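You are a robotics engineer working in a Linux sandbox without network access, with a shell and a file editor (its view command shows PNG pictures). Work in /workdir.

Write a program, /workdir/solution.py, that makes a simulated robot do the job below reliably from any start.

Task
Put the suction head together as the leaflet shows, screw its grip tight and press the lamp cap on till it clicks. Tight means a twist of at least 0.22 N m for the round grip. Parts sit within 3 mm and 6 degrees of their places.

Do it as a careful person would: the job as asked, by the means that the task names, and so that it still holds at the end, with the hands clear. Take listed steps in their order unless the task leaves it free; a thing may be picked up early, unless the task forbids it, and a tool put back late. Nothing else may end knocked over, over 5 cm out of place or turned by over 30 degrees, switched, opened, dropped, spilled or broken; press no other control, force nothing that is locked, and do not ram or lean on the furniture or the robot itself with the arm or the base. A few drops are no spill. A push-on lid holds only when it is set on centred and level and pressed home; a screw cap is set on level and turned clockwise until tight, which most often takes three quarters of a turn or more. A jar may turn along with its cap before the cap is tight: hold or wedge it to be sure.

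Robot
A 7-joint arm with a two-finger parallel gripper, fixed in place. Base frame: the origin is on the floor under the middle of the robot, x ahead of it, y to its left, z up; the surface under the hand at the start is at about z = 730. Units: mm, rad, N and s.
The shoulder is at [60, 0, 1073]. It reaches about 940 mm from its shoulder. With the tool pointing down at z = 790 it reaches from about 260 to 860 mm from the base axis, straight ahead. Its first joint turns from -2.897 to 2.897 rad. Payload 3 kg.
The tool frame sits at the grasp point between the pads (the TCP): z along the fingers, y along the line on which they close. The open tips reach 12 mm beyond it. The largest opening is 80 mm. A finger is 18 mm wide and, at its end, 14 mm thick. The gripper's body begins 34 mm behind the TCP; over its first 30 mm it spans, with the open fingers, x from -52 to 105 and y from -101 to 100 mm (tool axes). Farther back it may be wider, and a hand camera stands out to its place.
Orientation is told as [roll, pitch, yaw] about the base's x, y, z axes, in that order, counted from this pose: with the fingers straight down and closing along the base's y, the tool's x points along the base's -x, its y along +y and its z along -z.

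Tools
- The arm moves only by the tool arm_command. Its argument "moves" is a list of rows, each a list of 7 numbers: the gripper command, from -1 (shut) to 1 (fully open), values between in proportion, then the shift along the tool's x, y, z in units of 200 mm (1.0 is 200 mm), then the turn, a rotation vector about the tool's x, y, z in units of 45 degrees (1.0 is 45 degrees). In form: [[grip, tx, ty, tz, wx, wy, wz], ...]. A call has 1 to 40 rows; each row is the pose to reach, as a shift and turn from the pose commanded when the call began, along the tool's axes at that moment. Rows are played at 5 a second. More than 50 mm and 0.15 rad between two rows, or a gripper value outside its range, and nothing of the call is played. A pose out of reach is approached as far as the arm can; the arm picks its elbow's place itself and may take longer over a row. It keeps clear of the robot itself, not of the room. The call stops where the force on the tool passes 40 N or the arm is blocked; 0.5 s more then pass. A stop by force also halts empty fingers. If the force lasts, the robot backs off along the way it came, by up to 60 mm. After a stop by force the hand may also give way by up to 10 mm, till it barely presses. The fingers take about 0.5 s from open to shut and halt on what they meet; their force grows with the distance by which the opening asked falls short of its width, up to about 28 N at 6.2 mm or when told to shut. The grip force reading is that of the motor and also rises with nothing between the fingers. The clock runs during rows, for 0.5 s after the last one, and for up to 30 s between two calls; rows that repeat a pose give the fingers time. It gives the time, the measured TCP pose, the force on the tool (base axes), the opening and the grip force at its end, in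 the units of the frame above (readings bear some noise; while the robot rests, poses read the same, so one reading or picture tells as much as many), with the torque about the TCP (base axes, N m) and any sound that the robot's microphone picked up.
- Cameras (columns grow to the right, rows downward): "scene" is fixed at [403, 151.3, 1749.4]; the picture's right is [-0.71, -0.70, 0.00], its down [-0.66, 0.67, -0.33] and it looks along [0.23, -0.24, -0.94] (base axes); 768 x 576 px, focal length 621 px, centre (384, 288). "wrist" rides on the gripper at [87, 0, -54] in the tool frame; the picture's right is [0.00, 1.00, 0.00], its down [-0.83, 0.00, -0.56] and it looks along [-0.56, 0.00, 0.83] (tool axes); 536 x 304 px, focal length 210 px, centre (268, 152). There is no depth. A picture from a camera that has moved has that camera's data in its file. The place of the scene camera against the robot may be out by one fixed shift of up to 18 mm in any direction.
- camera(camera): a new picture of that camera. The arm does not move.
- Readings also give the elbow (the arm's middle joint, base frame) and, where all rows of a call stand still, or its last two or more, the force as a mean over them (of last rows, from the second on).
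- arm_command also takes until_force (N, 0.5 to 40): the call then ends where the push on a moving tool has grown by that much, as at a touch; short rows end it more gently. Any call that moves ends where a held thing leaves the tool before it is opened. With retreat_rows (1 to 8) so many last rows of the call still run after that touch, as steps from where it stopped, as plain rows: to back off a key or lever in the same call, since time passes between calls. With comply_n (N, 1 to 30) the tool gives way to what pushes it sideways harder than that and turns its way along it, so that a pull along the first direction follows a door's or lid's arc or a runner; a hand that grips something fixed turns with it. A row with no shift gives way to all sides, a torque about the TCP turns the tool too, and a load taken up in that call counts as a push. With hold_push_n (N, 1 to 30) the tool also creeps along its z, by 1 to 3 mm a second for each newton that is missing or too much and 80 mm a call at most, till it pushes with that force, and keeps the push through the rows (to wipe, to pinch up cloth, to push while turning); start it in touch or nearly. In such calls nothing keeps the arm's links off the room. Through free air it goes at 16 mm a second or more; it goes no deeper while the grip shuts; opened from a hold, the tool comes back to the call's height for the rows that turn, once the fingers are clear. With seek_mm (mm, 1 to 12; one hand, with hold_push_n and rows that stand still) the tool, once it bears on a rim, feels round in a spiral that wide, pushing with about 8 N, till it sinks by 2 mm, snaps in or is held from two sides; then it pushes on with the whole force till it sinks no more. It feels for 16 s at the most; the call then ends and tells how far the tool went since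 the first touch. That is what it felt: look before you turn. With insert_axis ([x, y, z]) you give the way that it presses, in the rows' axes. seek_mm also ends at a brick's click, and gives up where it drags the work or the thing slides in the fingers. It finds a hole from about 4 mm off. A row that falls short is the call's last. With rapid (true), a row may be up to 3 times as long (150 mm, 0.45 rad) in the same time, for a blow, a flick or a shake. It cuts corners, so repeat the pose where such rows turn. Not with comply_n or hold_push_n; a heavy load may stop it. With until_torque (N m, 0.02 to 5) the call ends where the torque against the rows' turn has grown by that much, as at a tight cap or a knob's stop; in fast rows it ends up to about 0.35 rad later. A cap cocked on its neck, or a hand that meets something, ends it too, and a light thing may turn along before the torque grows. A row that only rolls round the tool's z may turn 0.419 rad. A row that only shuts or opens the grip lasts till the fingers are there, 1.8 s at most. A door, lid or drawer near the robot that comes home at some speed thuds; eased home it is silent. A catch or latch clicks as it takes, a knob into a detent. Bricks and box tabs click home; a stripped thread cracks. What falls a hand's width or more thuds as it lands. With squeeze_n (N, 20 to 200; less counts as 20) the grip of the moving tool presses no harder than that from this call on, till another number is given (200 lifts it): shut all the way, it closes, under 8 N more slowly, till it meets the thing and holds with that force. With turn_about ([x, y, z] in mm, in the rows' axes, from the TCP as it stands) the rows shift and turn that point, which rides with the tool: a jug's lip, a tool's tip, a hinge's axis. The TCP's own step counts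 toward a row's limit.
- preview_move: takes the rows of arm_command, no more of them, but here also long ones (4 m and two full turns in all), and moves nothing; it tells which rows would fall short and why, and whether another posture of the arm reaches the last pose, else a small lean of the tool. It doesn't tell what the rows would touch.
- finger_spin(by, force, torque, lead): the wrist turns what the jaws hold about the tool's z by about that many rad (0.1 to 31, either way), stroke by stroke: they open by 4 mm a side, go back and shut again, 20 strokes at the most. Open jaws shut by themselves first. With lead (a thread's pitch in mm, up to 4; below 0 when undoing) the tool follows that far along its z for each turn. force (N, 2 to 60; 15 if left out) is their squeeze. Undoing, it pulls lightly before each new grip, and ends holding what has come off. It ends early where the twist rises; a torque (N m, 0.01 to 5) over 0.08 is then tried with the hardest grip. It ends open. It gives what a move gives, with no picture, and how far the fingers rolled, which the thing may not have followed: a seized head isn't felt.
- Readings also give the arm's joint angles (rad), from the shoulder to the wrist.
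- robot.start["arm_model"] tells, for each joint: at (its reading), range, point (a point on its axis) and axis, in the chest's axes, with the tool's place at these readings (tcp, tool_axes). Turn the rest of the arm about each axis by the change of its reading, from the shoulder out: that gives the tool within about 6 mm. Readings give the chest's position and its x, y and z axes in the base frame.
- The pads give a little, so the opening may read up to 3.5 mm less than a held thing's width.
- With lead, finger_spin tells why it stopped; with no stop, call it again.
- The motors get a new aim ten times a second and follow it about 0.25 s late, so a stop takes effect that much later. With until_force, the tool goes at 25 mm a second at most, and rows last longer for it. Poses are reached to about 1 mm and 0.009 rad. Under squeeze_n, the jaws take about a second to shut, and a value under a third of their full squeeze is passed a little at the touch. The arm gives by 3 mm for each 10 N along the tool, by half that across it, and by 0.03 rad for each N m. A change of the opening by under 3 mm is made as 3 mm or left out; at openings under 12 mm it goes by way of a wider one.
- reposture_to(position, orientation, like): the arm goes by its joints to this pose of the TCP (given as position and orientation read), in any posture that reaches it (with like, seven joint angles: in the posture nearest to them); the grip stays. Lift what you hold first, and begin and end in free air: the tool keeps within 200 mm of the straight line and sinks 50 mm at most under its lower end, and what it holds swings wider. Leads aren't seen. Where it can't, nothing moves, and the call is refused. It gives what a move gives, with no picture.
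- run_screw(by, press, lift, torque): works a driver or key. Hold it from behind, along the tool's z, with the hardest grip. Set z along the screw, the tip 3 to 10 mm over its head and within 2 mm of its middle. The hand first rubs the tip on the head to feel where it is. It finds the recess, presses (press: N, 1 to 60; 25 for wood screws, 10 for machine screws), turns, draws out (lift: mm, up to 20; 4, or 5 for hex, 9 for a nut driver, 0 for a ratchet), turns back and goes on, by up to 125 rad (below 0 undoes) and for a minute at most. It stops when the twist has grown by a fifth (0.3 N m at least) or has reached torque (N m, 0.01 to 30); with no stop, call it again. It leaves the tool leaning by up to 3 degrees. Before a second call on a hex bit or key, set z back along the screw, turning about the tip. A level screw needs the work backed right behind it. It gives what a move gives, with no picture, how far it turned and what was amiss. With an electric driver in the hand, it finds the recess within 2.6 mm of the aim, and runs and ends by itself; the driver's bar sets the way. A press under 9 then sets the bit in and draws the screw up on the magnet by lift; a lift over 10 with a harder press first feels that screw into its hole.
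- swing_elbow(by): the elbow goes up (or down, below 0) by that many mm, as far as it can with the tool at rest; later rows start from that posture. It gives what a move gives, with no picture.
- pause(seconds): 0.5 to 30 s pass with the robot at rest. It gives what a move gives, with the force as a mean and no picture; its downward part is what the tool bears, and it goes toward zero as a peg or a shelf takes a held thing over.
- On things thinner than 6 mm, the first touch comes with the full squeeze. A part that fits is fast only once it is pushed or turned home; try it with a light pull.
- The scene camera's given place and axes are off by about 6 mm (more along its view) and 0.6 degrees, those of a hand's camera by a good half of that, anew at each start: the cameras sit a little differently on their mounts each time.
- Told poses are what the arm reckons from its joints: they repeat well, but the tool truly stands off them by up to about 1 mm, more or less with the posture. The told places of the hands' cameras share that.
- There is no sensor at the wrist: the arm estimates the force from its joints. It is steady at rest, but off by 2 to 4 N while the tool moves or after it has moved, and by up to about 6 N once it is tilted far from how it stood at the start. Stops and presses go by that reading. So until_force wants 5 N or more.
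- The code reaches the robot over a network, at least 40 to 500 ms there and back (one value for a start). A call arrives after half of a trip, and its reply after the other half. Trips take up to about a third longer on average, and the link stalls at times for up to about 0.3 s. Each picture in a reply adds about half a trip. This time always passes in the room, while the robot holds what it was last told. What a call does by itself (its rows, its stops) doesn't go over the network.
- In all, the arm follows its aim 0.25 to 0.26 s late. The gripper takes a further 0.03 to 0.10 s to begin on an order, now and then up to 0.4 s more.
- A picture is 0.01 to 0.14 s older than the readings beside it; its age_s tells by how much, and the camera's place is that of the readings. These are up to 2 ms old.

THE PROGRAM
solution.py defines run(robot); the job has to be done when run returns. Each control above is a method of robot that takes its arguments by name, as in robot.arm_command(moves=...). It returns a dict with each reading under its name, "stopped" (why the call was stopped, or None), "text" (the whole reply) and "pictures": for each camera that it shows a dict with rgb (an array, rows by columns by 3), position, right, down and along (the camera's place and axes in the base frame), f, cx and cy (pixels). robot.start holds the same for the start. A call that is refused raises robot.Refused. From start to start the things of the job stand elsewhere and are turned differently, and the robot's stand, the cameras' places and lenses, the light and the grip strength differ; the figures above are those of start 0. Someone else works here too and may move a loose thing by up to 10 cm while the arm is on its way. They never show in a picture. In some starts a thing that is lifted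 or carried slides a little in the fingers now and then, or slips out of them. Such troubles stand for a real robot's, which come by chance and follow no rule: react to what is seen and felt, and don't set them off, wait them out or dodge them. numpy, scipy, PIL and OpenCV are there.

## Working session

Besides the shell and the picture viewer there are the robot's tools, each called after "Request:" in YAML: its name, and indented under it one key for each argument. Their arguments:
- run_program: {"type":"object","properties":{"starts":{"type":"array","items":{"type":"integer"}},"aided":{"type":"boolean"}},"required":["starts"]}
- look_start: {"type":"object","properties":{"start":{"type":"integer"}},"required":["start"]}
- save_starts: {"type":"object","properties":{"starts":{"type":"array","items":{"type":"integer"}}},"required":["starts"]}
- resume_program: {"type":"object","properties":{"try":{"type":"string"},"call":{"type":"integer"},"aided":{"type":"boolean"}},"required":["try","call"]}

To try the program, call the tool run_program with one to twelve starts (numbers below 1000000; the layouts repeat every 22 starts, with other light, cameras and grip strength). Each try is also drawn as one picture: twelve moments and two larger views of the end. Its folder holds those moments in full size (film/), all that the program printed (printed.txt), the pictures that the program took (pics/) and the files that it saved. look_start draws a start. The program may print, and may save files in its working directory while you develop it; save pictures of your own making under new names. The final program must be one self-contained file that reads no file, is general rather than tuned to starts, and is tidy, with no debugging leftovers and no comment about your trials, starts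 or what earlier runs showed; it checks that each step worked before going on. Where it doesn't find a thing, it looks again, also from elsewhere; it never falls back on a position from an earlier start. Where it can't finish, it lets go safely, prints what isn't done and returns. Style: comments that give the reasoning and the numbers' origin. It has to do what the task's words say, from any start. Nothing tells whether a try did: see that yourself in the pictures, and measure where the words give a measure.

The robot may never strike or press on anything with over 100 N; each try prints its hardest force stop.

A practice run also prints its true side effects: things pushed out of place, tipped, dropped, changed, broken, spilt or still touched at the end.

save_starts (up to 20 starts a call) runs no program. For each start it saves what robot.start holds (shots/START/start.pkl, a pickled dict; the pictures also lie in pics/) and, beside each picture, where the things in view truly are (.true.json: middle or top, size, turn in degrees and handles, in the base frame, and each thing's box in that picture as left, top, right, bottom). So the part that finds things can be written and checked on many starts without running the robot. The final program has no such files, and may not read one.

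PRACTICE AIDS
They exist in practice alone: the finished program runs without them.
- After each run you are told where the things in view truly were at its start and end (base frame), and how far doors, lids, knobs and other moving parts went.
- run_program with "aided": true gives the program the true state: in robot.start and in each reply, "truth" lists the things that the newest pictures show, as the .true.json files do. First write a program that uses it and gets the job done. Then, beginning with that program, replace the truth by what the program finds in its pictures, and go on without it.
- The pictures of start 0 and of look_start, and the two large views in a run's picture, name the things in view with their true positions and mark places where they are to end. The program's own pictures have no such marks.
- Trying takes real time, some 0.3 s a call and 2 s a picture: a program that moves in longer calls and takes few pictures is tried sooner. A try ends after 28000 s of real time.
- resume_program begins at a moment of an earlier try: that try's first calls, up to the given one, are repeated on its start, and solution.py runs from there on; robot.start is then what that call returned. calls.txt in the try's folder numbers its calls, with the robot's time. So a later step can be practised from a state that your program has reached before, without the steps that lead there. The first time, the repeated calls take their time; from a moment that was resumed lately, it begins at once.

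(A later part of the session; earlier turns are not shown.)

```bash
cd /workdir; cat src/70_shop.py
```

```text
# ----------------------------------------------------------------------------------------------
# Keeping track of the things on the bench, and moving the hand over them
# ----------------------------------------------------------------------------------------------

def without(things, *but):
    return [thing for thing in things if not any(thing is other for other in but)]


class Station:
    def __init__(self, robot):
        self.arm = Arm(robot)
        self.mount, self.gain = CAMERA, 1.0     # the hand camera's true pose, and its colour cast
        self.bench = self.chassis = None
        self.loose, self.built = [], {}         # parts on the bench; parts in place, by their step
        self.held = None                        # the part in the jaws, posed in the tool frame
        self.last_left = np.zeros(3)            # where a part was last set down or lost

    # What is where

    def things(self, *but):
        every = [*self.bench.leaflet, *self.bench.fixtures, self.chassis, *self.built.values(), *self.loose]
        return without(every, *but)

    def room(self, *but):
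        return Room(self.bench, self.things(*but))

    def carried(self, tool=None):
        """The held part in the base frame, as a list of one or none."""
        tool = self.arm.pose if tool is None else tool
        return [self.held.at(tool @ self.held.frame)] if self.held else []

    def missing(self):
        have = [thing.kind for thing in [*self.loose, *self.built.values(), *self.carried()]]
        return [kind for kind, (count, _) in KIT.items() for _ in range(count - have.count(kind))]

    # Moving

    def free_height(self, tool, ceiling=None):
        """The TCP's height at which the hand and its load pass 14 mm over all but the leaflet."""
        ceiling = ceiling or max(thing.top for thing in self.things(*self.bench.leaflet))
        lowest = min(thing.bottom for thing in [Thing(hand(80), tool), *self.carried(tool)])
        return tool[2, 3] + ceiling + 14 - lowest

    def route(self, goal):
        """Straight up, across and straight down; by way of the chassis if the leaflet is between."""
        start = self.arm.aim
        if norm((goal - start)[:2]) < 0.5:
            return [goal]
        height = max(self.free_height(tool) for tool in [start, *self.arm.path(start, [goal], 200)])
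        up, down, between = climb(start, height), climb(goal, height)[::-1], []
        if self.bench.leaflet:
            room = Room(self.bench, self.bench.leaflet)
            if min(room.gap(tool, 80) for tool in self.arm.path(up[-1], down[:1], 40)) < 8:
                middle = self.bench.frame[:3, 3] * [1, 1, 0] + height * UP
                between = [pose(middle, tool[:3, :3]) for tool in (start, goal)]
        return up + between + down + [goal]

    def travel(self, goal):
        self.arm.go(*self.route(goal))

    def can_travel(self, *goals):
        return self.arm.reaches(*self.route(goals[0]), *goals[1:])

    def unwind(self, allowed=0.6):
        """The elbow drifts aside from move to move, and the wrist then runs out of range."""
        if abs(self.arm.joints[2]) > allowed:
            dbg('  unwind', self.arm.joints)
            tool = hub(azimuth(self.arm.aim[:3, 3]), 1000)
            self.travel(hub(azimuth(tool[:3, 3]), max(self.free_height(tool) + 50, 1000)))
            with contextlib.suppress(self.arm.robot.Refused):
                self.arm.raise_elbow()

    # Looking

    def view(self):
        """The place told with a picture is off by about 2 mm, so it is reckoned from the tool's."""
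        picture = self.arm.picture('wrist')
        dbg_record(picture)
        jaws = Thing(fingers(max(self.arm.width, 0)), self.arm.pose)
        return View(picture, self.arm.pose @ self.mount, jaws, self.gain)

    def look_at(self, point, distance, yaw, tilt=0.0, part=None):
        """A picture of a point from about that side, or from the nearest side that shows it."""
        others, room = self.things(part), self.room()
        spots = apply(part.frame, part.shape.corners) if part else point[None]
        # For a close look the hand may come down between known things, but not to where a loose
        # part could have been moved meanwhile.
        heights = [SHAPES[step.kind].high[2] for step in STEPS if step not in self.built]
        ceilings = [None] + [BOARD_Z + max(heights, default=0)] * bool(part)
        options = []
        for turn, tip, ceiling in itertools.product(range(-150, 151, 25), (15, 0, -15, -30), ceilings):
            axes = tool_turn(yaw + rad(turn), tilt + rad(tip))
            tool, gaze = pose(point - axes @ (EYE + distance * GAZE), axes), axes @ GAZE
            back = max(self.free_height(tool, ceiling) - tool[2, 3], 0) / -gaze[2]
            tool = shifted(tool, -back * gaze)
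            if within_reach(tool):
                blocked = hidden(apply(tool, EYE), spots, others).mean() if part else 0
                options.append((abs(turn) / 40 + abs(tip) / 12 + back / 60 * bool(part) + 8 * blocked, tool))
        for _, tool in sorted(options, key=lambda option: option[0])[:50]:
            if room.gap(tool, 80) > 12 and self.can_travel(tool):
                self.travel(tool)
                return self.view()
        raise Trouble('there is no place in reach from which to look')

    def set_up(self):
        """Finds the board, then the chassis and the hand camera's errors, then the parts."""
        picture = self.arm.robot.start['pictures']['scene']
        for side in (1, -1, 0):                 # if the arm hides the board, it steps aside
            frame = find_board(picture)
            if frame is not None:
                break
            self.arm.go(pose([300, 300 * side, 1050], tool_turn(side * 0.9)))
            picture = self.arm.picture('scene')
        else:
            raise Trouble('the board is not to be seen')
        yaw = heading(frame) + np.pi / 2
        for attempt in range(3):
            self.bench, self.chassis = Bench(frame), Thing(SHAPES['chassis'], frame, 'chassis')
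            self.arm.set_jaws(Arm.FULL)
            deck, more = apply(frame, DECK * UP), 20 * attempt
            # The three sides tell the camera's error, which turns with the hand, from the chassis's.
            views = [self.look_at(deck, distance + more, yaw + rad(turn), rad(tilt)) for distance, turn, tilt
                     in ((310, 0, 20), (215, 0, 30), (220, -75, 0), (220, 75, 0))]
            balance = white_balance(views[0].image)
            self.gain = self.gain * balance
            for view in views:
                view.image *= balance
            self.mount = calibrate(self.chassis, views)
            dbg('mount', inverse(CAMERA) @ self.mount, 'chassis', self.chassis, [agreement(self.chassis, [view], []) for view in views])
            if min(agreement(self.chassis, [view], []) for view in views) > 0.55:
                self.bench = Bench(self.chassis.frame)
                return self.survey(views)
        raise Trouble('the chassis is not to be seen')

    def survey(self, views=()):
        """Looks over the whole bench, then from other places as long as a part is missing."""
        self.arm.set_jaws(Arm.FULL)
        views, yaw = list(views), heading(self.bench.frame) + np.pi / 2
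        tours = [[(-330, -110, 0), (-330, 110, 0), (0, 110, 0), (330, 110, 0), (330, -130, 0), (0, -160, 0)],
                 [(-180, -200, 50), (-380, 0, 60), (-240, 200, 30), (200, 140, -30), (400, 0, -60), (200, -220, -50)],
                 [(-130, 0, -90), (-300, 100, -70), (0, 40, 180), (300, 100, 90), (130, 0, 90), (0, -250, 0)]]
        for tour in tours:
            views += [self.look_at(apply(self.bench.frame, [u, v, 0]), 310, yaw + rad(turn), rad(15))
                      for u, v, turn in tour]
            if not self.bench.leaflet:
                self.bench.add_leaflet(views)
            self.review(views, aloft=tour is not tours[0])
            if not self.missing():
                break

    def review(self, views, wanted=None, aloft=False):
        """Checks the loose parts that the views show well; finds anew those that are not there.

        The wanted part is always found anew. With aloft, a part that does not fit well as resting
        on the bench is also looked for on other things. Returns the parts that were found.
        """
        gone = [wanted] if wanted else []
        for part in without(self.loose, wanted):
            others = self.things(part)
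            clear = [view for view in views if view.shows_well(part, others)]
            if clear:
                seen = fit_edges(part, clear, others, (2, 2, 0.3, 0, 0, 2), wide=4)
                if agreement(seen, clear, others) < 0.35:
                    dbg('  gone', part, agreement(seen, clear, others))
                    gone.append(part)
        self.loose = without(self.loose, *gone)
        evidence, found = Evidence(views, self.things()), []
        for kind in self.missing():
            hints = [part.frame for part in gone if part.kind == kind]
            hints += [self.bench.frame @ pose(slot) for slot in PANEL_SLOTS if kind == 'panel']
            part, share = find(kind, evidence, self.bench, hints)
            if aloft and share < 0.6:
                raised, better = find(kind, evidence, self.bench, hints, aloft)
                part = raised if better > share + 0.1 else part
            if part:
                evidence.explain(part)
                found.append(part)
        self.loose += found
        dbg_views('review', views if len(views) < 4 else [], found, self.things())
        return found

    def urgency(self, part):
        """First a part that has got onto the chassis, then one just set down, then upright ones."""
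        on_chassis = self.chassis.distance(at_height(pose(part.middle), BOARD_Z)[:3, 3]) < 5
        return (not on_chassis, norm(part.middle - self.last_left) > 40, round(lean(part.frame)),
                norm(part.middle - self.chassis.middle))

    def locate(self, kind, tried, near=None):
        """A loose part of a kind, from two close pictures; each try looks from new sides."""
        self.arm.set_jaws(Arm.FULL)
        for attempt in range(tried, tried + 5):
            self.unwind()
            if kind in self.missing():
                self.survey()
            parts = [part for part in self.loose if part.kind == kind]
            if not parts:
                break
            part = min(parts, key=self.urgency if near is None else lambda part: norm(part.middle - near))
            yaw, turns, tilt = azimuth(part.middle) + rad(40) * attempt, (-35, 45), 0
            if abs(part.frame[2, 2]) < 0.7:     # only its ends tell which way round it lies
                yaw = np.arctan2(part.frame[1, 2], part.frame[0, 2]) - rad(15) * (attempt % 3)
                turns, tilt = (20, 190), -15
            views = [self.look_at(part.middle, 150 + part.shape.reach * 0.7, yaw + rad(turn), rad(tilt), part)
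                     for turn in turns]
            for seen in self.review(views, part, aloft=True):
                if seen.kind == kind and norm(seen.middle - part.middle) < 25:
                    return seen
        raise Trouble(f'no {kind} is to be found')

    def check_chassis(self, view):
        """The jig is loose on the board, so it is measured again and what it bears goes with it."""
        others = self.things(self.chassis) + self.carried()
        seen = fit_edges(self.chassis, [view], others, (0.7, 0.7, 0.4, 0, 0, 0.3))
        if agreement(seen, [view], others) < 0.55:
            shoved = fit_edges(self.chassis, [view], others, (5, 5, 0.4, 0, 0, 2), wide=14)
            seen = max(seen, shoved, key=lambda thing: agreement(thing, [view], others))
        dbg('  chassis', inverse(self.bench.frame) @ seen.frame, agreement(seen, [view], others))
        if agreement(seen, [view], others) > 0.35:
            for part in self.built.values():
                part.frame = seen.frame @ inverse(self.chassis.frame) @ part.frame
            self.chassis.frame = seen.frame
```

```bash
cd /workdir; cat src/80_job.py
```

```text
# ----------------------------------------------------------------------------------------------
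# Taking parts up and setting them down
# ----------------------------------------------------------------------------------------------

class Handler(Station):

    def __init__(self, robot):
        super().__init__(robot)
        self.landmarks = None                   # of the held part, from the last picture

    def take(self, part, grasp, opening, least):
        """Grips the part and lifts it. False if, from close by, it is not as it was last seen."""
        tool, others = part.frame @ grasp.in_part, self.things(part)
        self.arm.opening = opening
        self.travel(self.above(part, tool))
        view = self.view()
        tipped = angle_between(part.frame[:3, 2], self.bench.resting(part).frame[:3, 2]) > rad(4)
        seen = fit_edges(part, [view], others, (1, 1, 0.3, tipped, tipped, 0.7), wide=4)
        dbg('  before grip', seen.middle - part.middle, agreement(seen, [view], others))
        dbg_views('above', [view], [seen], others)
        if agreement(seen, [view], others) < least or norm(seen.middle - part.middle) > 3:
            return False
        part.frame = seen.frame
        tool = part.frame @ grasp.in_part
        self.arm.arrive(at_height(tool, self.arm.aim[2, 3]))
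        if self.arm.sink(self.arm.pose[2, 3] - tool[2, 3]) > 2:
            raise Trouble(f'the hand touched something on its way down to the {part.kind}')
        self.arm.set_jaws(0)
        dbg('  width', self.arm.width, grasp.width, self.arm.reply['grasp_force'], self.arm.force)
        if not -4.5 < self.arm.width - grasp.width < 2:
            raise Trouble(f'the jaws closed to {self.arm.width:.0f} mm on the {part.kind}')
        self.loose = without(self.loose, part)
        self.held, self.landmarks = part.at(inverse(self.arm.pose) @ part.frame), None
        self.square_up(grasp.in_part)
        self.measure_held(self.view())
        dbg_drop(self, 'lift')
        self.rise()
        self.measure_held(self.view())
        return True

    @staticmethod
    def above(part, tool):
        """The pose straight over a grasp at which the finger tips are 10 mm above the part."""
        return shifted(tool, (part.top + 10 - Thing(fingers(40), tool).bottom) * UP)

    def rise(self):
        self.arm.go(*climb(self.arm.aim, self.free_height(self.arm.aim)), step=25)

    def square_up(self, in_part):
        """Flat pads centre a part between them and turn its faces or its axis square to them."""
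        askew = swing((self.held.frame @ in_part)[:3, 1], np.array([0, 1, 0]))
        frame = nudged(self.held.frame, np.r_[0, 0, 0, askew], np.zeros(3))
        self.held.frame = shifted(frame, [0, -(frame @ in_part)[1, 3], 0])

    def measure_held(self, view):
        """Finds the part in the jaws, where it may have slid or swivelled about the pads.

        One picture tells little about depth. So a slide is looked for only when the landmarks have
        moved, and it is believed only if it fits the edges clearly better and the colours no worse.
        """
        tool, part, others = self.arm.pose, self.carried()[0], self.things()
        if self.arm.width < 4:
            raise Trouble(f'the {part.kind} has slipped out of the jaws')
        if not (self.landmarks and self.landmarks.persist(view)):
            rims = part.shape.round
            fit = functools.partial(fit_edges, views=[view], others=others, axes=tool[:3, :3], pivot=tool[:3, 3])
            same = fit(part, slack=(0.25, 0.05, 0.05, 0.02, 0.1, 0.02))
            slid = max((fit(fit(part, slack=(2, 0, 5, 0, swivel, 0), wide=18, rims=rims),
                            slack=(0.5, 0, 1, 0, 1.5, 0), rims=rims) for swivel in (1, 4, 10)),
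                       key=lambda thing: agreement(thing, [view], others, rims))
            before, after = (agreement(thing, [view], others, rims) for thing in (same, slid))
            colours, pixels = Evidence([view], []).score(part.shape, np.array([same.frame, slid.frame]))
            moved = after > before + (0.07 if self.landmarks else 0.25) and colours[1] > colours[0] - 0.05 * pixels[0]
            dbg('  held', dbg_change(part, same, tool), before, 'slid', dbg_change(part, slid, tool), after, (colours[1] - colours[0]) / pixels[0], 'SLID' * int(moved))
            part = slid if moved else same
            dbg_views('held', [view], [part], others)
            if agreement(part, [view], others) < 0.25:
                raise Trouble(f'the {part.kind} does not sit in the jaws as it should')
            self.held.frame = inverse(tool) @ part.frame
        self.landmarks = Landmarks(view, part)

    def let_go(self):
        """Opens and rises clear of the part."""
        part, self.held = self.carried()[0], None
        self.last_left = part.middle
        self.arm.set_jaws(self.arm.width + RELEASE + 1)
        self.arm.slide(max(part.top + 12 - Thing(fingers(40), self.arm.pose).bottom, 0) * UP, step=15)

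    def resting_places(self, shunned):
        """Yields clear poses of the tool that leave the held part on the board, the best first."""
        room = self.room()
        spots = free_spots(room, shunned)
        for _, _, tilt in rest_tilts(self.held)[:8]:
            for spot in spots:
                tools = []
                for yaw in rad(np.arange(0, 360, 30)):
                    tool = pose(turn=tool_turn(yaw, tilt))
                    part = self.carried(tool)[0]
                    tools.append(shifted(tool, spot - [*part.middle[:2], part.bottom]))
                for tool in sorted(filter(within_reach, tools), key=awkwardness):
                    if (self.carried(tool)[0].distance(room.points).min() > 15
                            and room.gap(shifted(tool, 2 * UP), self.arm.width + RELEASE) > 8):
                        yield tool

    def put_down(self, useful=lambda part: True, shunned=()):
        """Leaves the held part on the board, upright if that can be, and where it is of use."""
        tools = list(itertools.islice(filter(self.can_travel, self.resting_places(shunned)), 10))
        if not tools:
            raise Trouble(f'there is no place to set the {self.held.kind} down')
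        tool = next((t for t in tools if useful(self.bench.resting(self.carried(t)[0]))), tools[0])
        dbg(' put down', self.carried(tool)[0], 'yaw', np.degrees(split_turn(tool)[1]), 'tilt', np.degrees(norm(split_turn(tool)[0])))
        self.travel(shifted(tool, 25 * UP))
        left = self.arm.sink(29)
        dbg('  touched down', left)
        self.loose.append(self.bench.resting(self.carried()[0]))
        self.let_go()

    def drag(self, part):
        """Presses the shut tips on a part that they cannot get round, and draws it into the open."""
        for start, end in itertools.islice(drags(part, self.room(part)), 10):
            if self.can_travel(self.above(part, start), start, end):
                dbg(' drag', part, (end - start)[:3, 3], 'yaw', np.degrees(split_turn(start)[1]), 'tilt', np.degrees(norm(split_turn(start)[0])))
                self.travel(self.above(part, start))
                self.arm.set_jaws(0)
                if self.arm.sink(self.arm.pose[2, 3] - start[2, 3] + 4) < 8:
                    self.arm.slide((end - start)[:3, 3], step=5, hold_push_n=8)
                    dbg('  dragged', (self.arm.pose - start)[:3, 3], self.arm.force)
                    part.frame = shifted(part.frame, (self.arm.pose - start)[:3, 3] * [1, 1, 0])
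                self.last_left = part.middle
                return self.rise()
        raise Trouble(f'the {part.kind} cannot be reached')

    def empty_hand(self):
        """Gets the hand clear and empty after some trouble."""
        self.arm.set_jaws(self.arm.opening)     # for a fresh reading
        if self.held and self.arm.width < 4:
            self.last_left, self.held = self.carried()[0].middle, None
        if not self.held:
            self.arm.set_jaws(self.arm.width + RELEASE)
        self.rise()
        self.unwind(0.4)
        if self.held:
            self.put_down()


# ----------------------------------------------------------------------------------------------
# The job
# ----------------------------------------------------------------------------------------------

class Assembler(Handler):

    def __init__(self, robot):
        super().__init__(robot)
        self.done = []                          # the steps whose parts were seen to be in place
        self.tried = []                         # the tool's poses for the grasps made in this step

    def seat(self, step):
        """Where the step's part belongs: in the chassis, or on the axis of the part that takes it."""
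        place = self.chassis.frame @ pose([step.x, 0, step.home])
        for other, host in self.built.items():
            if other.kind == step.host:
                spot = apply(host.frame, [step.x - other.x, 0, step.mouth - other.home])
                place[:2, 3] = spot[:2]
        return place

    # Getting a part into the jaws the right way up

    def seatings(self, step, in_part, width, room):
        """Clear ways to seat a part, as (cost, tool, short): let go that far short, it slides home."""
        # A steep hand is hard to guide, and a part held off its middle swivels when it is pressed home.
        if angle_between(in_part[:3, 2], -UP) < rad(27) and norm(in_part[:2, 3]) < 15:
            for short in (0, 2, 4) if step.kind == 'mount' else (0,):
                ways = set_downs(step.kind, shifted(self.seat(step), short * UP), in_part, width, room)
                if ways:
                    return [(cost + short, tool, short) for cost, tool in ways]
        return []

    def choose_grasps(self, step, part, most_turns=2, movable=()):
        """Yields (grasp, opening): first those to fit the part from, then those to set it down anew.

        Movable things may be in the way, at a cost; a panel costs most, as it is hard to stand up.
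        """
        room, known = self.room(part, *movable), {}

        def onward(grasp):
            tool, held = part.frame @ grasp.in_part, part.at(inverse(grasp.in_part))
            key = (grasp.width, *np.round(held.frame[:3, 2 * part.shape.round:], 1).flat)
            if key not in known:
                seatings = self.seatings(step, grasp.in_part, grasp.width, room) if step.kind == part.kind else []
                known[key] = min([cost for cost, _, _ in seatings] or
                                 [20 + 20 * turns + cost for turns, cost, _ in rest_tilts(held)
                                  if turns <= most_turns], default=None)
            if known[key] is None:
                return None
            # A grasp that has led to trouble is not the first choice again.
            changes = [inverse(other) @ tool for other in self.tried]
            repeats = sum(norm(change[:3, 3]) < 25 and norm(rotvec(change)) < rad(20) for change in changes)
            return known[key] + 2 * repeats + sum(60 + 20 * (thing.kind == 'panel')
                                                  for thing in in_the_way(tool, grasp.width, movable))

        return best_grasps(part, room, onward)

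    def gets_on(self, step, part):
        """Whether a part that is left like this is upright, or can be brought nearer to that."""
        turns = turns_to_go(part.shape, part.frame[2, :3])
        return turns == 0 or any(self.choose_grasps(step, part, turns - 1))

    def first_in_reach(self, part, choices):
        """The first choice that the robot says it can get to, of up to 25 attitudes of the hand."""
        refused = []
        for grasp, opening in choices:
            tool = part.frame @ grasp.in_part
            if all(norm(rotvec(inverse(other) @ tool)) > rad(6) for other in refused):
                if self.can_travel(self.above(part, tool), tool):
                    return grasp, opening
                refused.append(tool)
            if len(refused) == 25:
                break
        return None, None

    def pick(self, step, part, waiting=()):
        """Takes the part up. If no grasp is clear, makes room for one and returns False."""
        self.unwind()
        grasp, opening = self.first_in_reach(part, self.choose_grasps(step, part))
        if grasp:
            dbg_grasp(self, part, grasp, opening)
            least = 0.35 if self.tried else 0.45            # on a first doubt, better look again
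            self.tried.append(part.frame @ grasp.in_part)
            return self.take(part, grasp, opening, least)
        movable = [other for other in without(self.loose, part, *waiting)
                   if norm(other.middle - part.middle) < ELBOW_ROOM]
        grasp, _ = self.first_in_reach(part, self.choose_grasps(step, part, movable=movable))
        blockers = in_the_way(part.frame @ grasp.in_part, grasp.width, movable) if grasp else []
        dbg(' blockers', part, *blockers)
        if not blockers:
            self.drag(part)
        elif self.pick(step, self.locate(blockers[0].kind, len(self.tried), blockers[0].middle), [*waiting, part]):
            self.put_down(shunned=[*waiting, part])
        return False

    def fetch(self, step):
        """Takes up a part for the step; returns the tool's pose for seating it and how far short."""
        for _ in range(10):
            if self.held or self.pick(step, self.locate(step.kind, len(self.tried))):
                self.unwind(1.0)
                for _, tool, short in self.seatings(step, inverse(self.held.frame), self.arm.width, self.room())[:6]:
                    if self.can_travel(shifted(tool, (step.mouth - step.home) * UP), tool):
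                        dbg(' seating yaw', np.degrees(split_turn(tool)[1]), 'short', short, 'gap', self.room().gap(tool, self.arm.width + RELEASE))
                        return tool, short
                self.put_down(functools.partial(self.gets_on, step))
        raise Trouble(f'the {step.kind} cannot be got into the jaws the right way up')

    # Putting it in its seat

    def line_up(self, step, in_seat):
        """Brings the held part upright to just over its seat, by pictures that show them both."""
        def over(height):
            place = shifted(self.seat(step) @ in_seat, (step.mouth - step.home + height) * UP)
            return place @ inverse(self.held.frame)

        self.travel(over(17))
        dbg_drop(self, 'hover')
        for _ in range(4):
            view = self.view()
            self.measure_held(view)
            self.check_chassis(view)
            dbg_views('hover', [view], [self.chassis, *self.built.values(), *self.carried()], self.things() + self.carried())
            miss = norm((self.carried(over(5))[0].frame - self.carried()[0].frame)[:3, 3])
            self.arm.arrive(over(5))
            if miss < 1.5:
                break

    def height_left(self, step):
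        return self.carried()[0].frame[2, 3] - self.seat(step)[2, 3]

    def caught_end(self, step):
        """Dips the cover between the panels; returns the end (1 or -1) that lands on one, else 0.

        That is not felt: so far from the pads, a light touch swivels the cover in the jaws.
        """
        self.arm.sink(self.height_left(step) - (step.mouth - step.home) + 10)
        self.measure_held(self.view())
        slope = self.carried()[0].frame[2, 0]
        dbg('  dipped', self.height_left(step), np.degrees(slope))
        return np.sign(slope) * (abs(slope) > rad(1.3))

    def lower(self, step, short):
        """Lowers the part, feeling for the way in if it lands on the rim. True once it is in."""
        def home():
            dbg('  lowered', 'left', self.height_left(step), 'off', (inverse(self.seat(step)) @ self.carried()[0].frame)[:2, 3], self.arm.force, 'SEEK' * ('mean' in self.arm.reply['text']))
            if step.kind == 'cap':
                return 'snap' in self.arm.sounds or 'click' in self.arm.sounds
            return self.height_left(step) < short + 2.5 + THREAD * (step.kind == 'grip')

        self.arm.sounds = ''
        self.arm.sink(self.height_left(step) - short + 3 * (not short))
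        if home():
            return True
        self.arm.seek(18 if step.kind == 'cap' else 9)
        return home()

    def insert(self, step):
        tool, short = self.fetch(step)
        in_seat = pose(turn=(inverse(self.seat(step)) @ tool @ self.held.frame)[:3, :3])
        for _ in range(3):
            self.line_up(step, in_seat)
            end = self.caught_end(step) if step.kind == 'cover' else 0
            if not end and self.lower(step, short):
                self.built[step] = self.carried()[0]
                return self.let_go()
            in_seat[0, 3] -= 1.5 * end          # the cover has 1.9 mm to spare at each end
            self.arm.go(shifted(self.arm.aim, (step.mouth - step.home + 17 - self.height_left(step)) * UP), step=10)
        raise Trouble(f'the {step.kind} does not go in')

    def is_seated(self, step, proud=0.0):
        """Measures a part that was let go, and may stand that much proud, from three sides at most."""
        views = [self.view()]
        for turn in (70, -70, None):
            self.check_chassis(views[-1])
            part, seat = self.built[step], self.seat(step)[:3, 3]
            others = self.things(part)
            seen = part.at(pose(seat + proud * UP, level(part.frame)[:3, :3]))
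            seen = fit_edges(seen, views, others, (0.7, 0.7, 3, 1, 1, 0.5), wide=8)
            off = seen.frame[:3, 3] - seat
            dbg('  seated', off, np.degrees(lean(seen.frame)), agreement(seen, views, others))
            dbg_views('seated', views[-1:], [seen], others)
            off[2] -= np.clip(off[2], 0, proud)
            if norm(off) < 2.8 and lean(seen.frame) < rad(5) and agreement(seen, views, others) > 0.45:
                self.built[step] = seen
                return True
            if turn:
                self.arm.opening = Arm.FULL
                views.append(self.look_at(seen.middle, 180, azimuth(seat) + rad(turn), part=part))
        return False

    def withstands(self, torque):
        """Whether the grip stands that twist; the arm itself gives by 0.03 rad for each N m."""
        self.arm.set_jaws(0)
        self.arm.set_jaws(0)
        at_rest = self.arm.reply['ft_torque'][2]
        for _ in range(8 if self.arm.width > 30 else 0):
            self.arm.move(self.arm.aim @ pose(turn=about(2, 0.01)))
            dbg('   twist', self.arm.reply['ft_torque'][2] - at_rest)
            if abs(self.arm.reply['ft_torque'][2] - at_rest) > torque:
                return True
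        return False

    def screw_down(self, step):
        """Turns the grip till it is tight, about the post as seen anew: the jig may creep meanwhile."""
        for _ in range(6):
            axis = at_height(self.seat(step), self.built[step].frame[2, 3])[:3, 3]
            tool = pose(axis + 44 * UP, tool_turn(azimuth(axis) + rad(45)))
            self.arm.opening = 50
            self.travel(self.above(self.built[step], tool))
            self.arm.arrive(tool)
            stopped = self.arm.spin(by=31, force=20, torque=1.6 * TIGHT, lead=PITCH)
            dbg('  spin', dbg_text(self.arm.reply), self.arm.reply['ft_torque'], 'sunk', tool[2, 3] - self.arm.pose[2, 3])
            tight = stopped and self.withstands(1.3 * TIGHT)
            self.arm.set_jaws(50)
            self.arm.go(self.above(self.built[step], self.arm.aim), step=15)
            if not self.is_seated(step, THREAD * (not tight)):
                raise Trouble('the grip is not down on the cover')
            if tight:
                return
        raise Trouble('the grip does not get tight')

    def do(self, step):
        if step not in self.built:
            self.insert(step)
        if not self.is_seated(step, THREAD * (step.kind == 'grip')):
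            self.loose.append(self.built.pop(step))
            raise Trouble(f'the {step.kind} is not in its place')
        if step.kind == 'grip':
            self.screw_down(step)
        self.done.append(step)
        self.tried = []

    # The whole of it

    def inspect(self):
        """Looks at the head from two sides. Parts that should show and don't have to be fitted anew."""
        self.arm.set_jaws(Arm.FULL)
        middle, yaw = apply(self.chassis.frame, 50 * UP), heading(self.chassis.frame) + np.pi / 2
        views = [self.look_at(middle, 250, yaw + rad(turn), rad(15)) for turn in (-40, 40)]
        for view in views:
            self.check_chassis(view)
        for step in list(self.done):
            others = self.things(self.built[step])
            seen = fit_edges(self.built[step], views, others, (0.7, 0.7, 0.7, 0.5, 0.5, 0.3))
            support = edge_support(seen, views, others)
            dbg('  inspect', step.kind, len(support), support.sum() / (len(support) + 1e-6))
            if len(support) > 60 and support.mean() < 0.3:
                self.done.remove(step)
                del self.built[step]

    def todo(self):
        return [step for step in STEPS if step not in self.done]

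    def assemble(self):
        troubles, shaken = collections.Counter(), False
        while self.todo():
            step = self.todo()[0]
            dbg('STEP', step.kind, step.x, 'shaken' * shaken)
            dbg_snapshot(self)
            try:
                if shaken:
                    shaken = False
                    self.empty_hand()
                    self.inspect()
                    continue
                self.do(step)
                if not self.todo():
                    self.inspect()
            except (Trouble, self.arm.robot.Refused) as trouble:
                dbg('TROUBLE', step.kind, str(trouble)[:70])
                troubles[step] += 1
                shaken = True
                if troubles[step] > 5:
                    raise

    def stand_down(self):
        """Leaves nothing in the jaws, and the hand clear of the work."""
        try:
            self.empty_hand()
        except (Trouble, self.arm.robot.Refused):
            if self.held:                       # no good place: set it down on whatever is under it
                self.arm.sink(self.carried()[0].bottom - TABLE_Z)
                self.let_go()
        self.arm.move(at_height(self.arm.aim, max(self.arm.aim[2, 3], 950)))


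def run(robot):
    job = Assembler(robot)
    dbg_start(job)
    try:
        job.set_up()
        job.assemble()
    except (Trouble, robot.Refused) as trouble:
        print(f'Stopped: {trouble}. Not done:', ', '.join(step.kind for step in job.todo()))
    if job.bench:
        job.stand_down()
```

```bash
cd /workdir; cat src/50_find.py src/35_models.py
```

```text
# ----------------------------------------------------------------------------------------------
# Finding things: a pose is good where the shape's skin falls on its own colours in every view.
# ----------------------------------------------------------------------------------------------

def silhouette(view, thing, rim):
    mask = np.zeros(view.size[::-1], np.uint8)
    for solid in thing.shape.solids:
        corners = view.project(apply(thing.frame, solid.corners()))
        outline = cv2.convexHull(corners.clip(-2e4, 2e4).round().astype(np.int32))
        cv2.fillConvexPoly(mask, outline, 1)
        cv2.polylines(mask, [outline], True, 1, rim)
    return mask > 0


class Evidence:
    """The colours of some views, without what the fingers and the known things explain."""

    def __init__(self, views, known):
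        self.views, self.known = views, []
        self.maps = [view.colours.copy() for view in views]
        for view, scores in zip(views, self.maps):
            # The floor and the walls are grey too, so greys count only over the table.
            table = (scores[[COLOUR['board'], COLOUR['table']]].max(0) > 0).astype(np.uint8)
            table = cv2.findNonZero(cv2.erode(table, np.ones((7, 7))))
            if table is not None:
                scores[GREYS] *= cv2.fillConvexPoly(np.zeros_like(scores[0]), cv2.convexHull(table), 1)
            scores[:, silhouette(view, view.hand, 7)] = 0
        for thing in known:
            self.explain(thing)

    def explain(self, thing):
        """Blanks a thing out; in front of a grey one, other colours still tell of something else."""
        self.known.append(thing)
        plain = thing.kind != 'leaflet' and all(COLOUR[c] < GREYS.stop for c in thing.shape.colours)
        for view, scores in zip(self.views, self.maps):
            mask = silhouette(view, thing, 3)
            scores[:, mask] = np.maximum(scores[:, mask], 0) * plain
            scores[GREYS, mask] = 0

    def score(self, shape, frames, coarse=1):
        """For each frame: the skin's pixels on its colours less those off them, and all its pixels."""
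        points, normals, areas, colours = shape.skin(coarse * max(3, round(shape.reach / 8)))
        points, frames = (points - shape.middle).astype(np.float32), frames @ pose(shape.middle)
        total, seen = np.zeros(len(frames)), np.zeros(len(frames))
        for view, scores in zip(self.views, self.maps):
            local = (inverse(view.frame) @ frames).astype(np.float32)
            near = view.shows(view.project(frames[:, :3, 3]), -view.focal * shape.reach / 100)
            near &= norm(local[:, :3, 3], axis=1) < 650     # farther off, a cell is under 6 pixels wide
            turns, shifts = local[near, :3, :3], local[near, :3, 3]
            x, y, depth = (turns[:, k] @ points.T + shifts[:, k:k + 1] for k in range(3))
            eyes = -np.einsum('nij,ni->nj', turns, shifts)
            facing = (eyes @ normals.T - (normals * points).sum(1)) / norm(eyes, axis=1, keepdims=True)
            column, row = ((view.focal * v / np.maximum(depth, 1) + c + 0.5).astype(int)
                           for v, c in zip((x, y), view.centre))
            inside = (column > 0) & (column < view.size[0]) & (row > 0) & (row < view.size[1])
            pixels = inside * np.maximum(facing, 0) * areas * (view.focal / np.maximum(depth, 60)) ** 2
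            votes = pixels * scores[colours, row * inside, column * inside]
            total[near] += votes.sum(1)
            seen[near] += np.abs(votes).sum(1)
        return total, seen

    def settle(self, thing, spread, rounds=4, count=60):
        """Random search round a pose; spread: three shifts (mm) and three turns (degrees)."""
        step = best_of(lambda steps: self.score(thing.shape, nudged(thing.frame, steps, thing.middle))[0],
                       np.r_[spread[:3], rad(spread[3:])], rounds, count)
        return thing.at(nudged(thing.frame, step, thing.middle))

    def rays_on(self, colour, count):
        """Eyes and directions of rays through unexplained pixels of a colour, picked at random."""
        eyes, rays = [], []
        for view, scores in zip(self.views, self.maps):
            patches = cv2.erode((scores[colour] > 0.3).astype(np.uint8), np.ones((3, 3)))
            pixels = np.argwhere(patches)[:, ::-1].astype(float)
            eyes.append(np.tile(view.eye, (len(pixels), 1)))
            rays.append(view.rays(pixels))
        eyes, rays = np.vstack(eyes), np.vstack(rays)
        downward = np.flatnonzero(rays[:, 2] < -0.3)
        pick = RANDOM.choice(downward, count) if len(downward) else downward
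        return eyes[pick], rays[pick]


class Bench:
    """The board with its fixtures, and the table under it."""

    def __init__(self, frame):
        self.frame = frame
        self.fixtures = [Thing(shape, frame @ place, kind) for kind, (shape, place) in FIXTURES.items()]
        self.leaflet = []                       # the sheet and its wedge, once they are found
        top = Box(*(BOARD_MIDDLE + [[-1], [1]] * BOARD_HALF).T, (0, 0), 'board')
        self.rim = apply(frame, np.vstack([points for points, _ in top.edges(UP, 3)]))

    def add_leaflet(self, views):
        shape, place = LEAFLET
        slides = np.array([self.frame @ pose([u, 210, TABLE_Z - BOARD_Z]) @ place for u in range(-200, 300, 4)])
        rough = Thing(shape, slides[Evidence(views, []).score(shape, slides)[0].argmax()], 'leaflet')
        leaflet = fit_edges(rough, views, [], (5, 4, 0, 0, 0, 1), self.frame[:3, :3], wide=6)
        dbg('leaflet', inverse(self.frame) @ leaflet.frame @ inverse(place), agreement(leaflet, views, []))
        self.leaflet = [leaflet, Thing(WEDGE, leaflet.frame @ inverse(place), 'wedge')]

    def local(self, points):
        return apply(inverse(self.frame), points)

    def beyond_board(self, points):
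        return (np.abs(self.local(points)[..., :2] - BOARD_MIDDLE) - BOARD_HALF).max(-1)

    def floor(self, points):
        return self.frame[2, 3] + np.where(self.beyond_board(points) > 0, TABLE_Z - BOARD_Z, 0)

    def within(self, points):
        flat = self.local(points)[..., :2]
        return ((flat > WORK_LOW) & (flat < WORK_HIGH)).all(-1)

    def resting(self, thing):
        """The thing laid flat on the side that is most nearly down, on the board or the table."""
        turn = thing.frame[:3, :3]
        up = thing.shape.resting_up(turn[2])
        flat = thing.at(nudged(thing.frame, np.r_[0, 0, 0, swing(turn @ up, UP)], thing.middle))
        return flat.at(shifted(flat.frame, (self.floor(flat.middle) - flat.bottom) * UP))


def guesses(shape, colour, side, evidence, bench, aloft, count=6000):
    """Poses with one side down, each putting a point of the skin on a pixel of that colour.

    They rest on the bench or, if aloft, are up to 10 cm over it and next to a known thing.
    """
    key = COLOUR[colour]
    points, normals, _, colours = shape.skin(3.0)
    points, normals = points[colours == key] @ side.T, normals[colours == key] @ side.T
    eyes, rays = evidence.rays_on(key, count)
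    spins = rotation(RANDOM.uniform(0, 2 * np.pi, (count, 1)) * UP)[:len(eyes)]
    tries = RANDOM.integers(len(points), size=(len(eyes), 4))       # take one that faces the eye
    facing = -np.einsum('nij,nkj,ni->nk', spins, normals[tries], rays)
    offsets = np.einsum('nij,nj->ni', spins, points[tries[np.arange(len(eyes)), facing.argmax(1)]])
    frames = np.tile(np.eye(4), (len(eyes), 1, 1))
    frames[:, :3, :3] = spins @ side
    lift = aloft * 100 * RANDOM.uniform(size=len(eyes)) ** 2 - (shape.corners @ side[2]).min()
    floor = BOARD_Z
    for _ in range(2):
        reach = (floor + lift + offsets[:, 2] - eyes[:, 2]) / rays[:, 2]
        frames[:, :3, 3] = eyes + reach[:, None] * rays - offsets
        middles = (frames @ [*shape.middle, 1])[:, :3]
        floor = bench.floor(middles)
    keep = bench.within(middles)
    if aloft:
        keep &= np.any([thing.distance(middles) < shape.reach for thing in evidence.known], 0)
    return frames[keep]


def rough_places(kind, evidence, bench, hints, aloft):
    """The few best places by colour for each side that may be down, best first, with their scores."""
    shape = SHAPES[kind]
    tips = range(0, 181, 30 if aloft else 90)
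    sides = [about(1, rad(tip)) for tip in tips] + [about(0, rad(tip)) for tip in tips[1:-1] if not shape.round]
    spread = (3, 3, 3, 8, 8, 8) if aloft else (3, 3, 0.3, 0, 0, 8)
    found = [Thing(shape, frame, kind) for frame in hints]
    for side in sides:
        frames = np.vstack([guesses(shape, colour, side, evidence, bench, aloft) for colour in KIT[kind][1].split()])
        frames = frames[np.argsort(-evidence.score(shape, frames, coarse=3)[0])[:500]]
        middles, totals = (frames @ [*shape.middle, 1])[:, :3], evidence.score(shape, frames)[0]
        for _ in range(2 if aloft else 3 if shape.round else 6):
            if np.any(totals > -np.inf):
                best = totals.argmax()
                found.append(evidence.settle(Thing(shape, frames[best], kind), spread, rounds=4 + 2 * aloft))
                axes = [2] if shape.round else [0, 1]
                alike = (np.abs((frames * frames[best])[:, :3, axes].sum(1)) > 0.9).all(1)
                totals[alike & (norm(middles - middles[best], axis=1) < 15)] = -np.inf
    totals, seen = evidence.score(shape, np.reshape([thing.frame for thing in found], (-1, 4, 4)))
    return [(totals[n], found[n]) for n in np.argsort(-totals) if totals[n] > 0.3 * seen[n] > 0]


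def pin_down(roughs, evidence, bench, aloft):
    """The exact pose of a part from rough ones: either end first, flat or leaning on something.

    Edges that are there count for a pose and missing ones against it; colours count a little.
    Parts are set out upright and flat, so any other pose has to fit better to be believed.
    """
    def rated(thing, slack):
        thing = fit_edges(thing, evidence.views, evidence.known, slack, wide=5)
        value = ((edge_support(thing, evidence.views, evidence.known) - 0.3).sum()
                 + evidence.score(thing.shape, thing.frame[None])[0][0] / 25)
        return value + 0.1 * abs(value) * (lean(thing.frame) < rad(45)), thing

    def half_turned(thing, axis):
        return thing.at(nudged(thing.frame, np.r_[0, 0, 0, np.pi * thing.frame[:3, axis]], thing.middle))

    free = 2, 2, 2, 8, 8, 3
    ways = [rough if aloft else bench.resting(rough) for rough in roughs]
    ways += [half_turned(way, 0) for way in ways if lean(way.frame) > rad(45)]
    ways += [half_turned(way, 2) for way in ways if way.kind == 'cover']
    ways = sorted((rated(way, free if aloft else (2, 2, 0.5, 0, 0, 4)) for way in ways), key=lambda way: -way[0])
    for _, way in ways[:2]:
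        way = evidence.settle(way, (3, 3, 3, 10, 10, 3))
        for _ in range(2):
            value, way = rated(way, free)
        if aloft or angle_between(way.frame[:3, 2], bench.resting(way).frame[:3, 2]) > rad(4):
            ways.append((value - 0.15 * abs(value) * (not aloft), way))
    best = max(ways, key=lambda way: way[0])[1]
    if best.kind == 'cell':                     # its ends differ only by the grey of a small button
        best = max(best, half_turned(best, 0), key=lambda way: evidence.score(way.shape, way.frame[None], 0.4)[0])
    return best


def find(kind, evidence, bench, hints, aloft=False):
    """The best place for a part of that kind among what is unexplained, and how well it agrees."""
    places = rough_places(kind, evidence, bench, hints, aloft)
    for _ in range(3):
        if not places:
            break
        total, first = places[0]
        here = [item for item in places if norm((item[1].middle - first.middle)[:2]) < first.shape.reach]
        places = [item for item in places if not any(item is other for other in here)]
        sides = {tuple(np.round(thing.frame[2, 2:3] if thing.shape.round else thing.frame[2, :3])): thing
                 for score, thing in here[::-1] if score > 0.6 * total}
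        thing = pin_down(sides.values(), evidence, bench, aloft)
        share = agreement(thing, evidence.views, evidence.known)
        dbg('  find', 'aloft' * aloft, thing, total, share)
        if share > (0.5 if aloft else 0.35):
            return thing, share
    return None, 0


def find_board(picture):
    """The board's pose in the scene camera's picture, good to 30 mm, or None."""
    axes = np.stack([picture['right'], picture['down'], picture['along']], 1)
    view = View(picture, pose(picture['position'], axes))
    xs, ys = np.meshgrid(np.arange(-200, 1200, 4.0), np.arange(-1000, 1200, 4.0))
    pixels = view.project(np.stack([xs, ys, 0 * xs + BOARD_Z], -1))
    teal = (colour_scores(view.sample(pixels))[COLOUR['board']] > -0.2) & view.shows(pixels)
    teal = cv2.morphologyEx(teal.astype(np.uint8), cv2.MORPH_OPEN, np.ones((5, 5)))
    _, labels, stats, _ = cv2.connectedComponentsWithStats(teal)
    teal = (teal > 0) & (stats[labels, cv2.CC_STAT_AREA] > 300)     # the arm may cut it in pieces
    if not teal.any():
        return None
    middle, size, angle = cv2.minAreaRect(np.stack([xs[teal], ys[teal]], 1).astype(np.float32))
    turn = about(2, rad(angle + 90 * (size[0] < size[1])))
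    if turn[:2, 1] @ middle < 0:                # its y axis points away from the robot
        turn = turn @ about(2, np.pi)
    dbg('board', middle, size, angle)
    whole = np.abs(np.sort(size)[::-1] - 2 * BOARD_HALF).max() < 100
    return pose([*middle, BOARD_Z], turn) @ pose([*-BOARD_MIDDLE, 0]) if whole else None


def white_balance(image):
    """The gains that bring the board in this picture to BOARD_RGB."""
    return BOARD_RGB / np.median(image[colour_scores(image)[COLOUR['board']] > -0.5], 0)


def calibrate(chassis, views):
    """Finds the chassis and the hand camera's pose in the tool frame together, from several sides."""
    # Each view by itself sees the chassis shifted by the mount's error, which turns with the hand.
    rough = Evidence(views, []).settle(chassis, (15, 15, 0, 0, 0, 1), rounds=6, count=80)
    alone = [fit_edges(rough, [view], [], (6, 6, 4, 0, 0, 1), wide=14).frame for view in views]
    rows = np.vstack([np.hstack([np.eye(3), -view.frame[:3, :3]]) for view in views])
    seen = np.concatenate([frame[:3, 3] for frame in alone]) - np.tile([0, 0, BOARD_Z], len(views))
    step = np.linalg.solve(rows.T @ rows + np.diag([0, 0, 10, 0.01, 0.01, 0.01]), rows.T @ seen)
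    chassis.frame = pose(step[:3] + BOARD_Z * UP, alone[0][:3, :3])
    return adjust(chassis, views, inverse(views[0].hand.frame) @ views[0].frame @ pose(step[3:]))


def adjust(chassis, views, mount):
    """Moves the chassis and the camera's mount together till the edges fit in all views."""
    firmness = np.diag(np.r_[[1e-3] * 3, 1e9, 1e9, 1, [1e-2] * 3, [1e3] * 3])   # the chassis is level
    for search in (3, 3, 2, 2, 1.5, 1.5):
        normal, right = firmness.copy(), np.zeros(12)
        for view in views:
            view.frame = view.hand.frame @ mount
            match = EdgeMatch(view, chassis, [], search)
            own = -match.rows(view.eye) @ np.kron(np.eye(2), view.frame[:3, :3])
            rows = np.hstack([match.rows(chassis.middle), own])
            weighted = rows.T * match.weights(0.7 * search)
            normal, right = normal + weighted @ rows, right + weighted @ match.offset
        step = np.linalg.solve(normal, right)
        chassis.frame = nudged(chassis.frame, step[:6], chassis.middle)
        mount = mount @ pose(step[6:9], rotation(step[9:]))
    for view in views:
        view.frame = view.hand.frame @ mount
    return mount


# ----------------------------------------------------------------------------------------------
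# The kit, measured in the hand camera's pictures
# ----------------------------------------------------------------------------------------------

TABLE_Z, BOARD_Z = 730.0, 738.0

# The chassis: x runs from the cup's end to the cells' end, z counts from the board.
DECK, LEDGE, POST_TOP = 32.0, 24.0, 110.0
CUP_X, MOUNT_X, POST_X, PANEL_X = -87.0, -41.0, -12.8, 118.0
CELL_XS = [8.0 + 21.0 * k for k in range(5)]
PEG_X = 75.0

SHAPES = dict(
    chassis=Shape(
        Box((-145, 145), (-55, 55), (0, 7), 'dark'),
        Box((-126, 126), (-33, 33), (7, LEDGE), 'grey'),
        Box((-112, 112), (-25, 25), (LEDGE, DECK), 'grey'),
        Rod(4, DECK, POST_TOP, 'metal', x=POST_X),
        Rod(21.4, DECK, DECK, 'dark', x=CUP_X), Rod(19.4, DECK, DECK, 'dark', x=MOUNT_X),
        *[Rod(9.3, DECK, DECK, 'dark', x=x) for x in CELL_XS],
        *[Box((s * 113.7, s * 122.4), (-29.5, 29.5), (LEDGE, LEDGE), 'dark') for s in (1, -1)]),
    cover=Shape(
        Box((-112.4, 112.4), (-29, 29), (0, 67.8), 'grey'), Rod(5.1, 67.8, 67.8, 'dark', x=POST_X),
        Rod(4, 67.8, 72.5, 'grey', x=PEG_X), Rod(2.7, 75, 75, 'grey', x=PEG_X),
        *[Box((x - 100, x - 97), (-16, 16), (67.8, 67.8), 'dark') for x in range(0, 41, 8)]),
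    panel=Shape(Plate((-3.7, 3.7), (-29, 29), (0, 85), 'orange')),
    cup=Shape(Rod(21, 0, 42, 'blue'), Rod(18, 42, 42, 'blue')),
    mount=Shape(Rod(19, 0, 28, 'red'), Rod(15.5, 28, 28, 'red')),
    impeller=Shape(Rod(20, 0, 13.2, 'yellow'), *[Rod(r, 13.2, 13.2, 'yellow') for r in (3.6, 18.2)]),
    bar=Shape(Box((-56, 56), (-13.3, 13.3), (0, 13), 'dark'), Box((-53, 53), (-10.3, 10.3), (0, 0), 'dark'),
              Box((-48.5, 48.5), (-4.2, 4.2), (13, 13), 'copper')),
    cell=Shape(Rod(9, 0, 63.6, 'green'), Rod(3.9, 63.6, 65.2, 'grey')),
    cap=Shape(Rod(7.9, 0, 12.8, 'green'), Rod(4.5, 0, 0, 'green')),
    grip=Shape(Rod(20.6, 0, 6.8, 'orange'), Rod(18.1, 6.8, 47.2, 'ribs'), Rod(18.1, 47.2, 52.2, 'grey')),
    filter=Shape(Rod(16.5, 0, 44.5, 'white'), Rod(17.3, 44.5, 55, 'dark')),
    motor=Shape(Rod(14.9, 0, 38, 'metal', top='grey'), Rod(2.9, 38, 55, 'metal')))


# The loose parts, in the order in which they are looked for (large and plain ones first): how
# many there are, and the colours that give each away.
KIT = dict(cover=(1, 'grey'), panel=(2, 'orange'), cup=(1, 'blue'), mount=(1, 'red'),
           impeller=(1, 'yellow'), bar=(1, 'copper dark'), cell=(5, 'green'), cap=(1, 'green'),
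           grip=(1, 'orange'), filter=(1, 'white'), motor=(1, 'grey'))

# What is fixed on and round the board, in the frame that the chassis has at the start.
BOARD_MIDDLE, BOARD_HALF = np.array([0.0, 20.0]), np.array([420.0, 160.0])
WORK_LOW, WORK_HIGH = np.array([-560.0, -370.0]), np.array([540.0, 330.0])     # where parts may be
FIXTURES = dict(
    rack=(Shape(Box((-112, 112), (-15, 15), (0, 16), 'white')), pose([286, 20, 0])),
    stand=(Shape(Box((-41, 41), (-36, 36), (0, 14), 'white')), pose([-240, 112.5, 0])),
    label=(Shape(Box((-56, 56), (-12, 12), (-1, 0), 'white')), pose([0, -128, 0])))
PANEL_SLOTS = [(-270, 112.5, 0), (-210, 112.5, 0)]                             # in the stand
# The leaflet leans back by 30 degrees on a wedge, of which only the foot and the side walls matter.
# It stands about 210 mm behind the chassis; its place along the board varies.
LEAFLET = Shape(Box((-211, 211), (0, 305), (-0.5, 0), 'white')), pose([0, 0, 5], about(0, rad(60)))
WEDGE = Shape(Box((-211, 211), (0, 190), (0, 3), 'grey'),
              *[Box((x - 1, x + 1), (y, 155), (1.73 * (y - 40), 1.73 * y), 'grey')
                for x in (-210, 210) for y in (40, 80, 120)])

# Where the jaws may take a part: the width that they meet, and the span of a line that the pads
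# bear on, with the axes of the closing and of that line, and a point on it. A part is fitted from
# its first hold; the others serve to move it out of a tight spot or to turn it over.
Hold = collections.namedtuple('Hold', 'width span axes through', defaults=['yz', (0, 0, 0)])
HOLDS = dict(
    cup=[Hold(42, (2, 42))],
    mount=[Hold(38, (2, 28))],
    motor=[Hold(30, (2, 38)), Hold(55, (-3, 3), 'zx', (0, 0, 27.5))],
    filter=[Hold(35, (44.5, 55)), Hold(33, (2, 34)), Hold(55, (-12, 12), 'zx', (0, 0, 27.5))],
    impeller=[Hold(40, (0, 13))],
    cell=[Hold(18, (2, 63.5)), Hold(65, (-4, 4), 'zx', (0, 0, 32.6))],
    grip=[Hold(36, (8, 52)), Hold(52, (-14, 14), 'zx', (0, 0, 26.1))],
    cap=[Hold(16, (0, 13)), Hold(13, (-7, 7), 'zx', (0, 0, 6.4))],
    panel=[Hold(58, (2, 80)), Hold(8, (45, 80), 'xz')],
    # These two are hollow underneath, so from top to bottom they are pinched over a side wall.
    bar=[Hold(27, (0, 13)), Hold(27, (-56, 56), 'yx', (0, 0, 6.5)),
         *[Hold(13, (-56, 56), 'zx', (0, y, 6.5)) for y in (-10, 10)]],
    cover=[Hold(58, (40, 68)), *[Hold(58, (-112, 112), 'yx', (0, 0, z)) for z in (10, 58)],
           *[Hold(68, (-112, 112), 'zx', (0, y, 34)) for y in (-25, 25)]])

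# The leaflet's steps: the part, its place along the chassis, the heights of its foot when it is
# home and when it first meets its seat (felt by lowering it), and the part that it goes into,
# if that is not the chassis.
Step = collections.namedtuple('Step', 'kind x home mouth host', defaults=[None])
STEPS = [Step('mount', MOUNT_X, 13.5, DECK), Step('cup', CUP_X, 13.5, DECK),
         Step('motor', MOUNT_X, 17, 42, 'mount'), Step('filter', CUP_X, 17, 56, 'cup'),
         Step('impeller', MOUNT_X, 56, 73, 'motor'),
         *[Step('cell', x, 13.7, DECK) for x in CELL_XS], Step('bar', CELL_XS[2], 73.2, 79),
         Step('panel', -PANEL_X, 10, LEDGE), Step('panel', PANEL_X, 10, LEDGE),
         Step('cover', 0, 24.3, 95), Step('grip', POST_X, 92, POST_TOP),
         Step('cap', PEG_X, 92, 99, 'cover')]
THREAD, PITCH = 4.8, 1.25                       # the grip rests this far up on its M8 thread
TIGHT = 0.22                                    # N m, from the task

# The hand in the tool frame: its palm widens in steps toward the wrist; beside it are a plug's
# box and, on a stalk, the camera, which sits at EYE and looks along GAZE.
PALM = Shape(
    *[Box((-x, x), (-102, 102), zs, 'white')
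      for x, zs in ((19.5, (-34, -44)), (22, (-44, -54)), (27, (-54, -88)), (33, (-88, -107)))],
    Rod(48, -260, -107, 'white'), Box((-52, -20), (-18, 18), (-44, -80), 'dark'),
    Box((66, 105), (-22, 22), (-34, -76), 'dark'), Box((52, 75), (-15, 15), (-56, -85), 'dark'),
    Box((25, 52), (-15, 15), (-72, -98), 'dark'))
# The wrist and forearm in the frame of wrist_pose. They come low when the hand leans outward.
WRIST = Shape(Rod(57, -56, 130, 'white'), Box((-265, 0), (-57, 57), (-56, 130), 'white'))
EYE, GAZE = np.array([87.0, 0.0, -54.0]), unit(np.array([-0.562, 0.0, 0.827]))
CAMERA = pose(EYE, np.stack([[0, 1, 0], np.cross(GAZE, [0, 1, 0]), GAZE], 1))
PAD_HALF, PAD_BACK, PAD_TIP = 9.0, -5.0, 12.0


@functools.lru_cache
def hand(opening):
    return Shape(*fingers(opening).solids, *PALM.solids)


@functools.lru_cache
def fingers(opening):
    """Both cranked fingers in the tool frame: pad, two steps of the crank, and root."""
    steps = [(PAD_HALF, 0, 14, PAD_BACK, PAD_TIP), (10, 7, 21, -13, -5),
             (11, 12, 28, -24, -13), (12, 4, 28, -36, -24)]
    return Shape(*[Box((-x, x), (s * (opening / 2 + y0), s * (opening / 2 + y1)), (z0, z1), 'dark')
                   for x, y0, y1, z0, z1 in steps for s in (1, -1)])
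```

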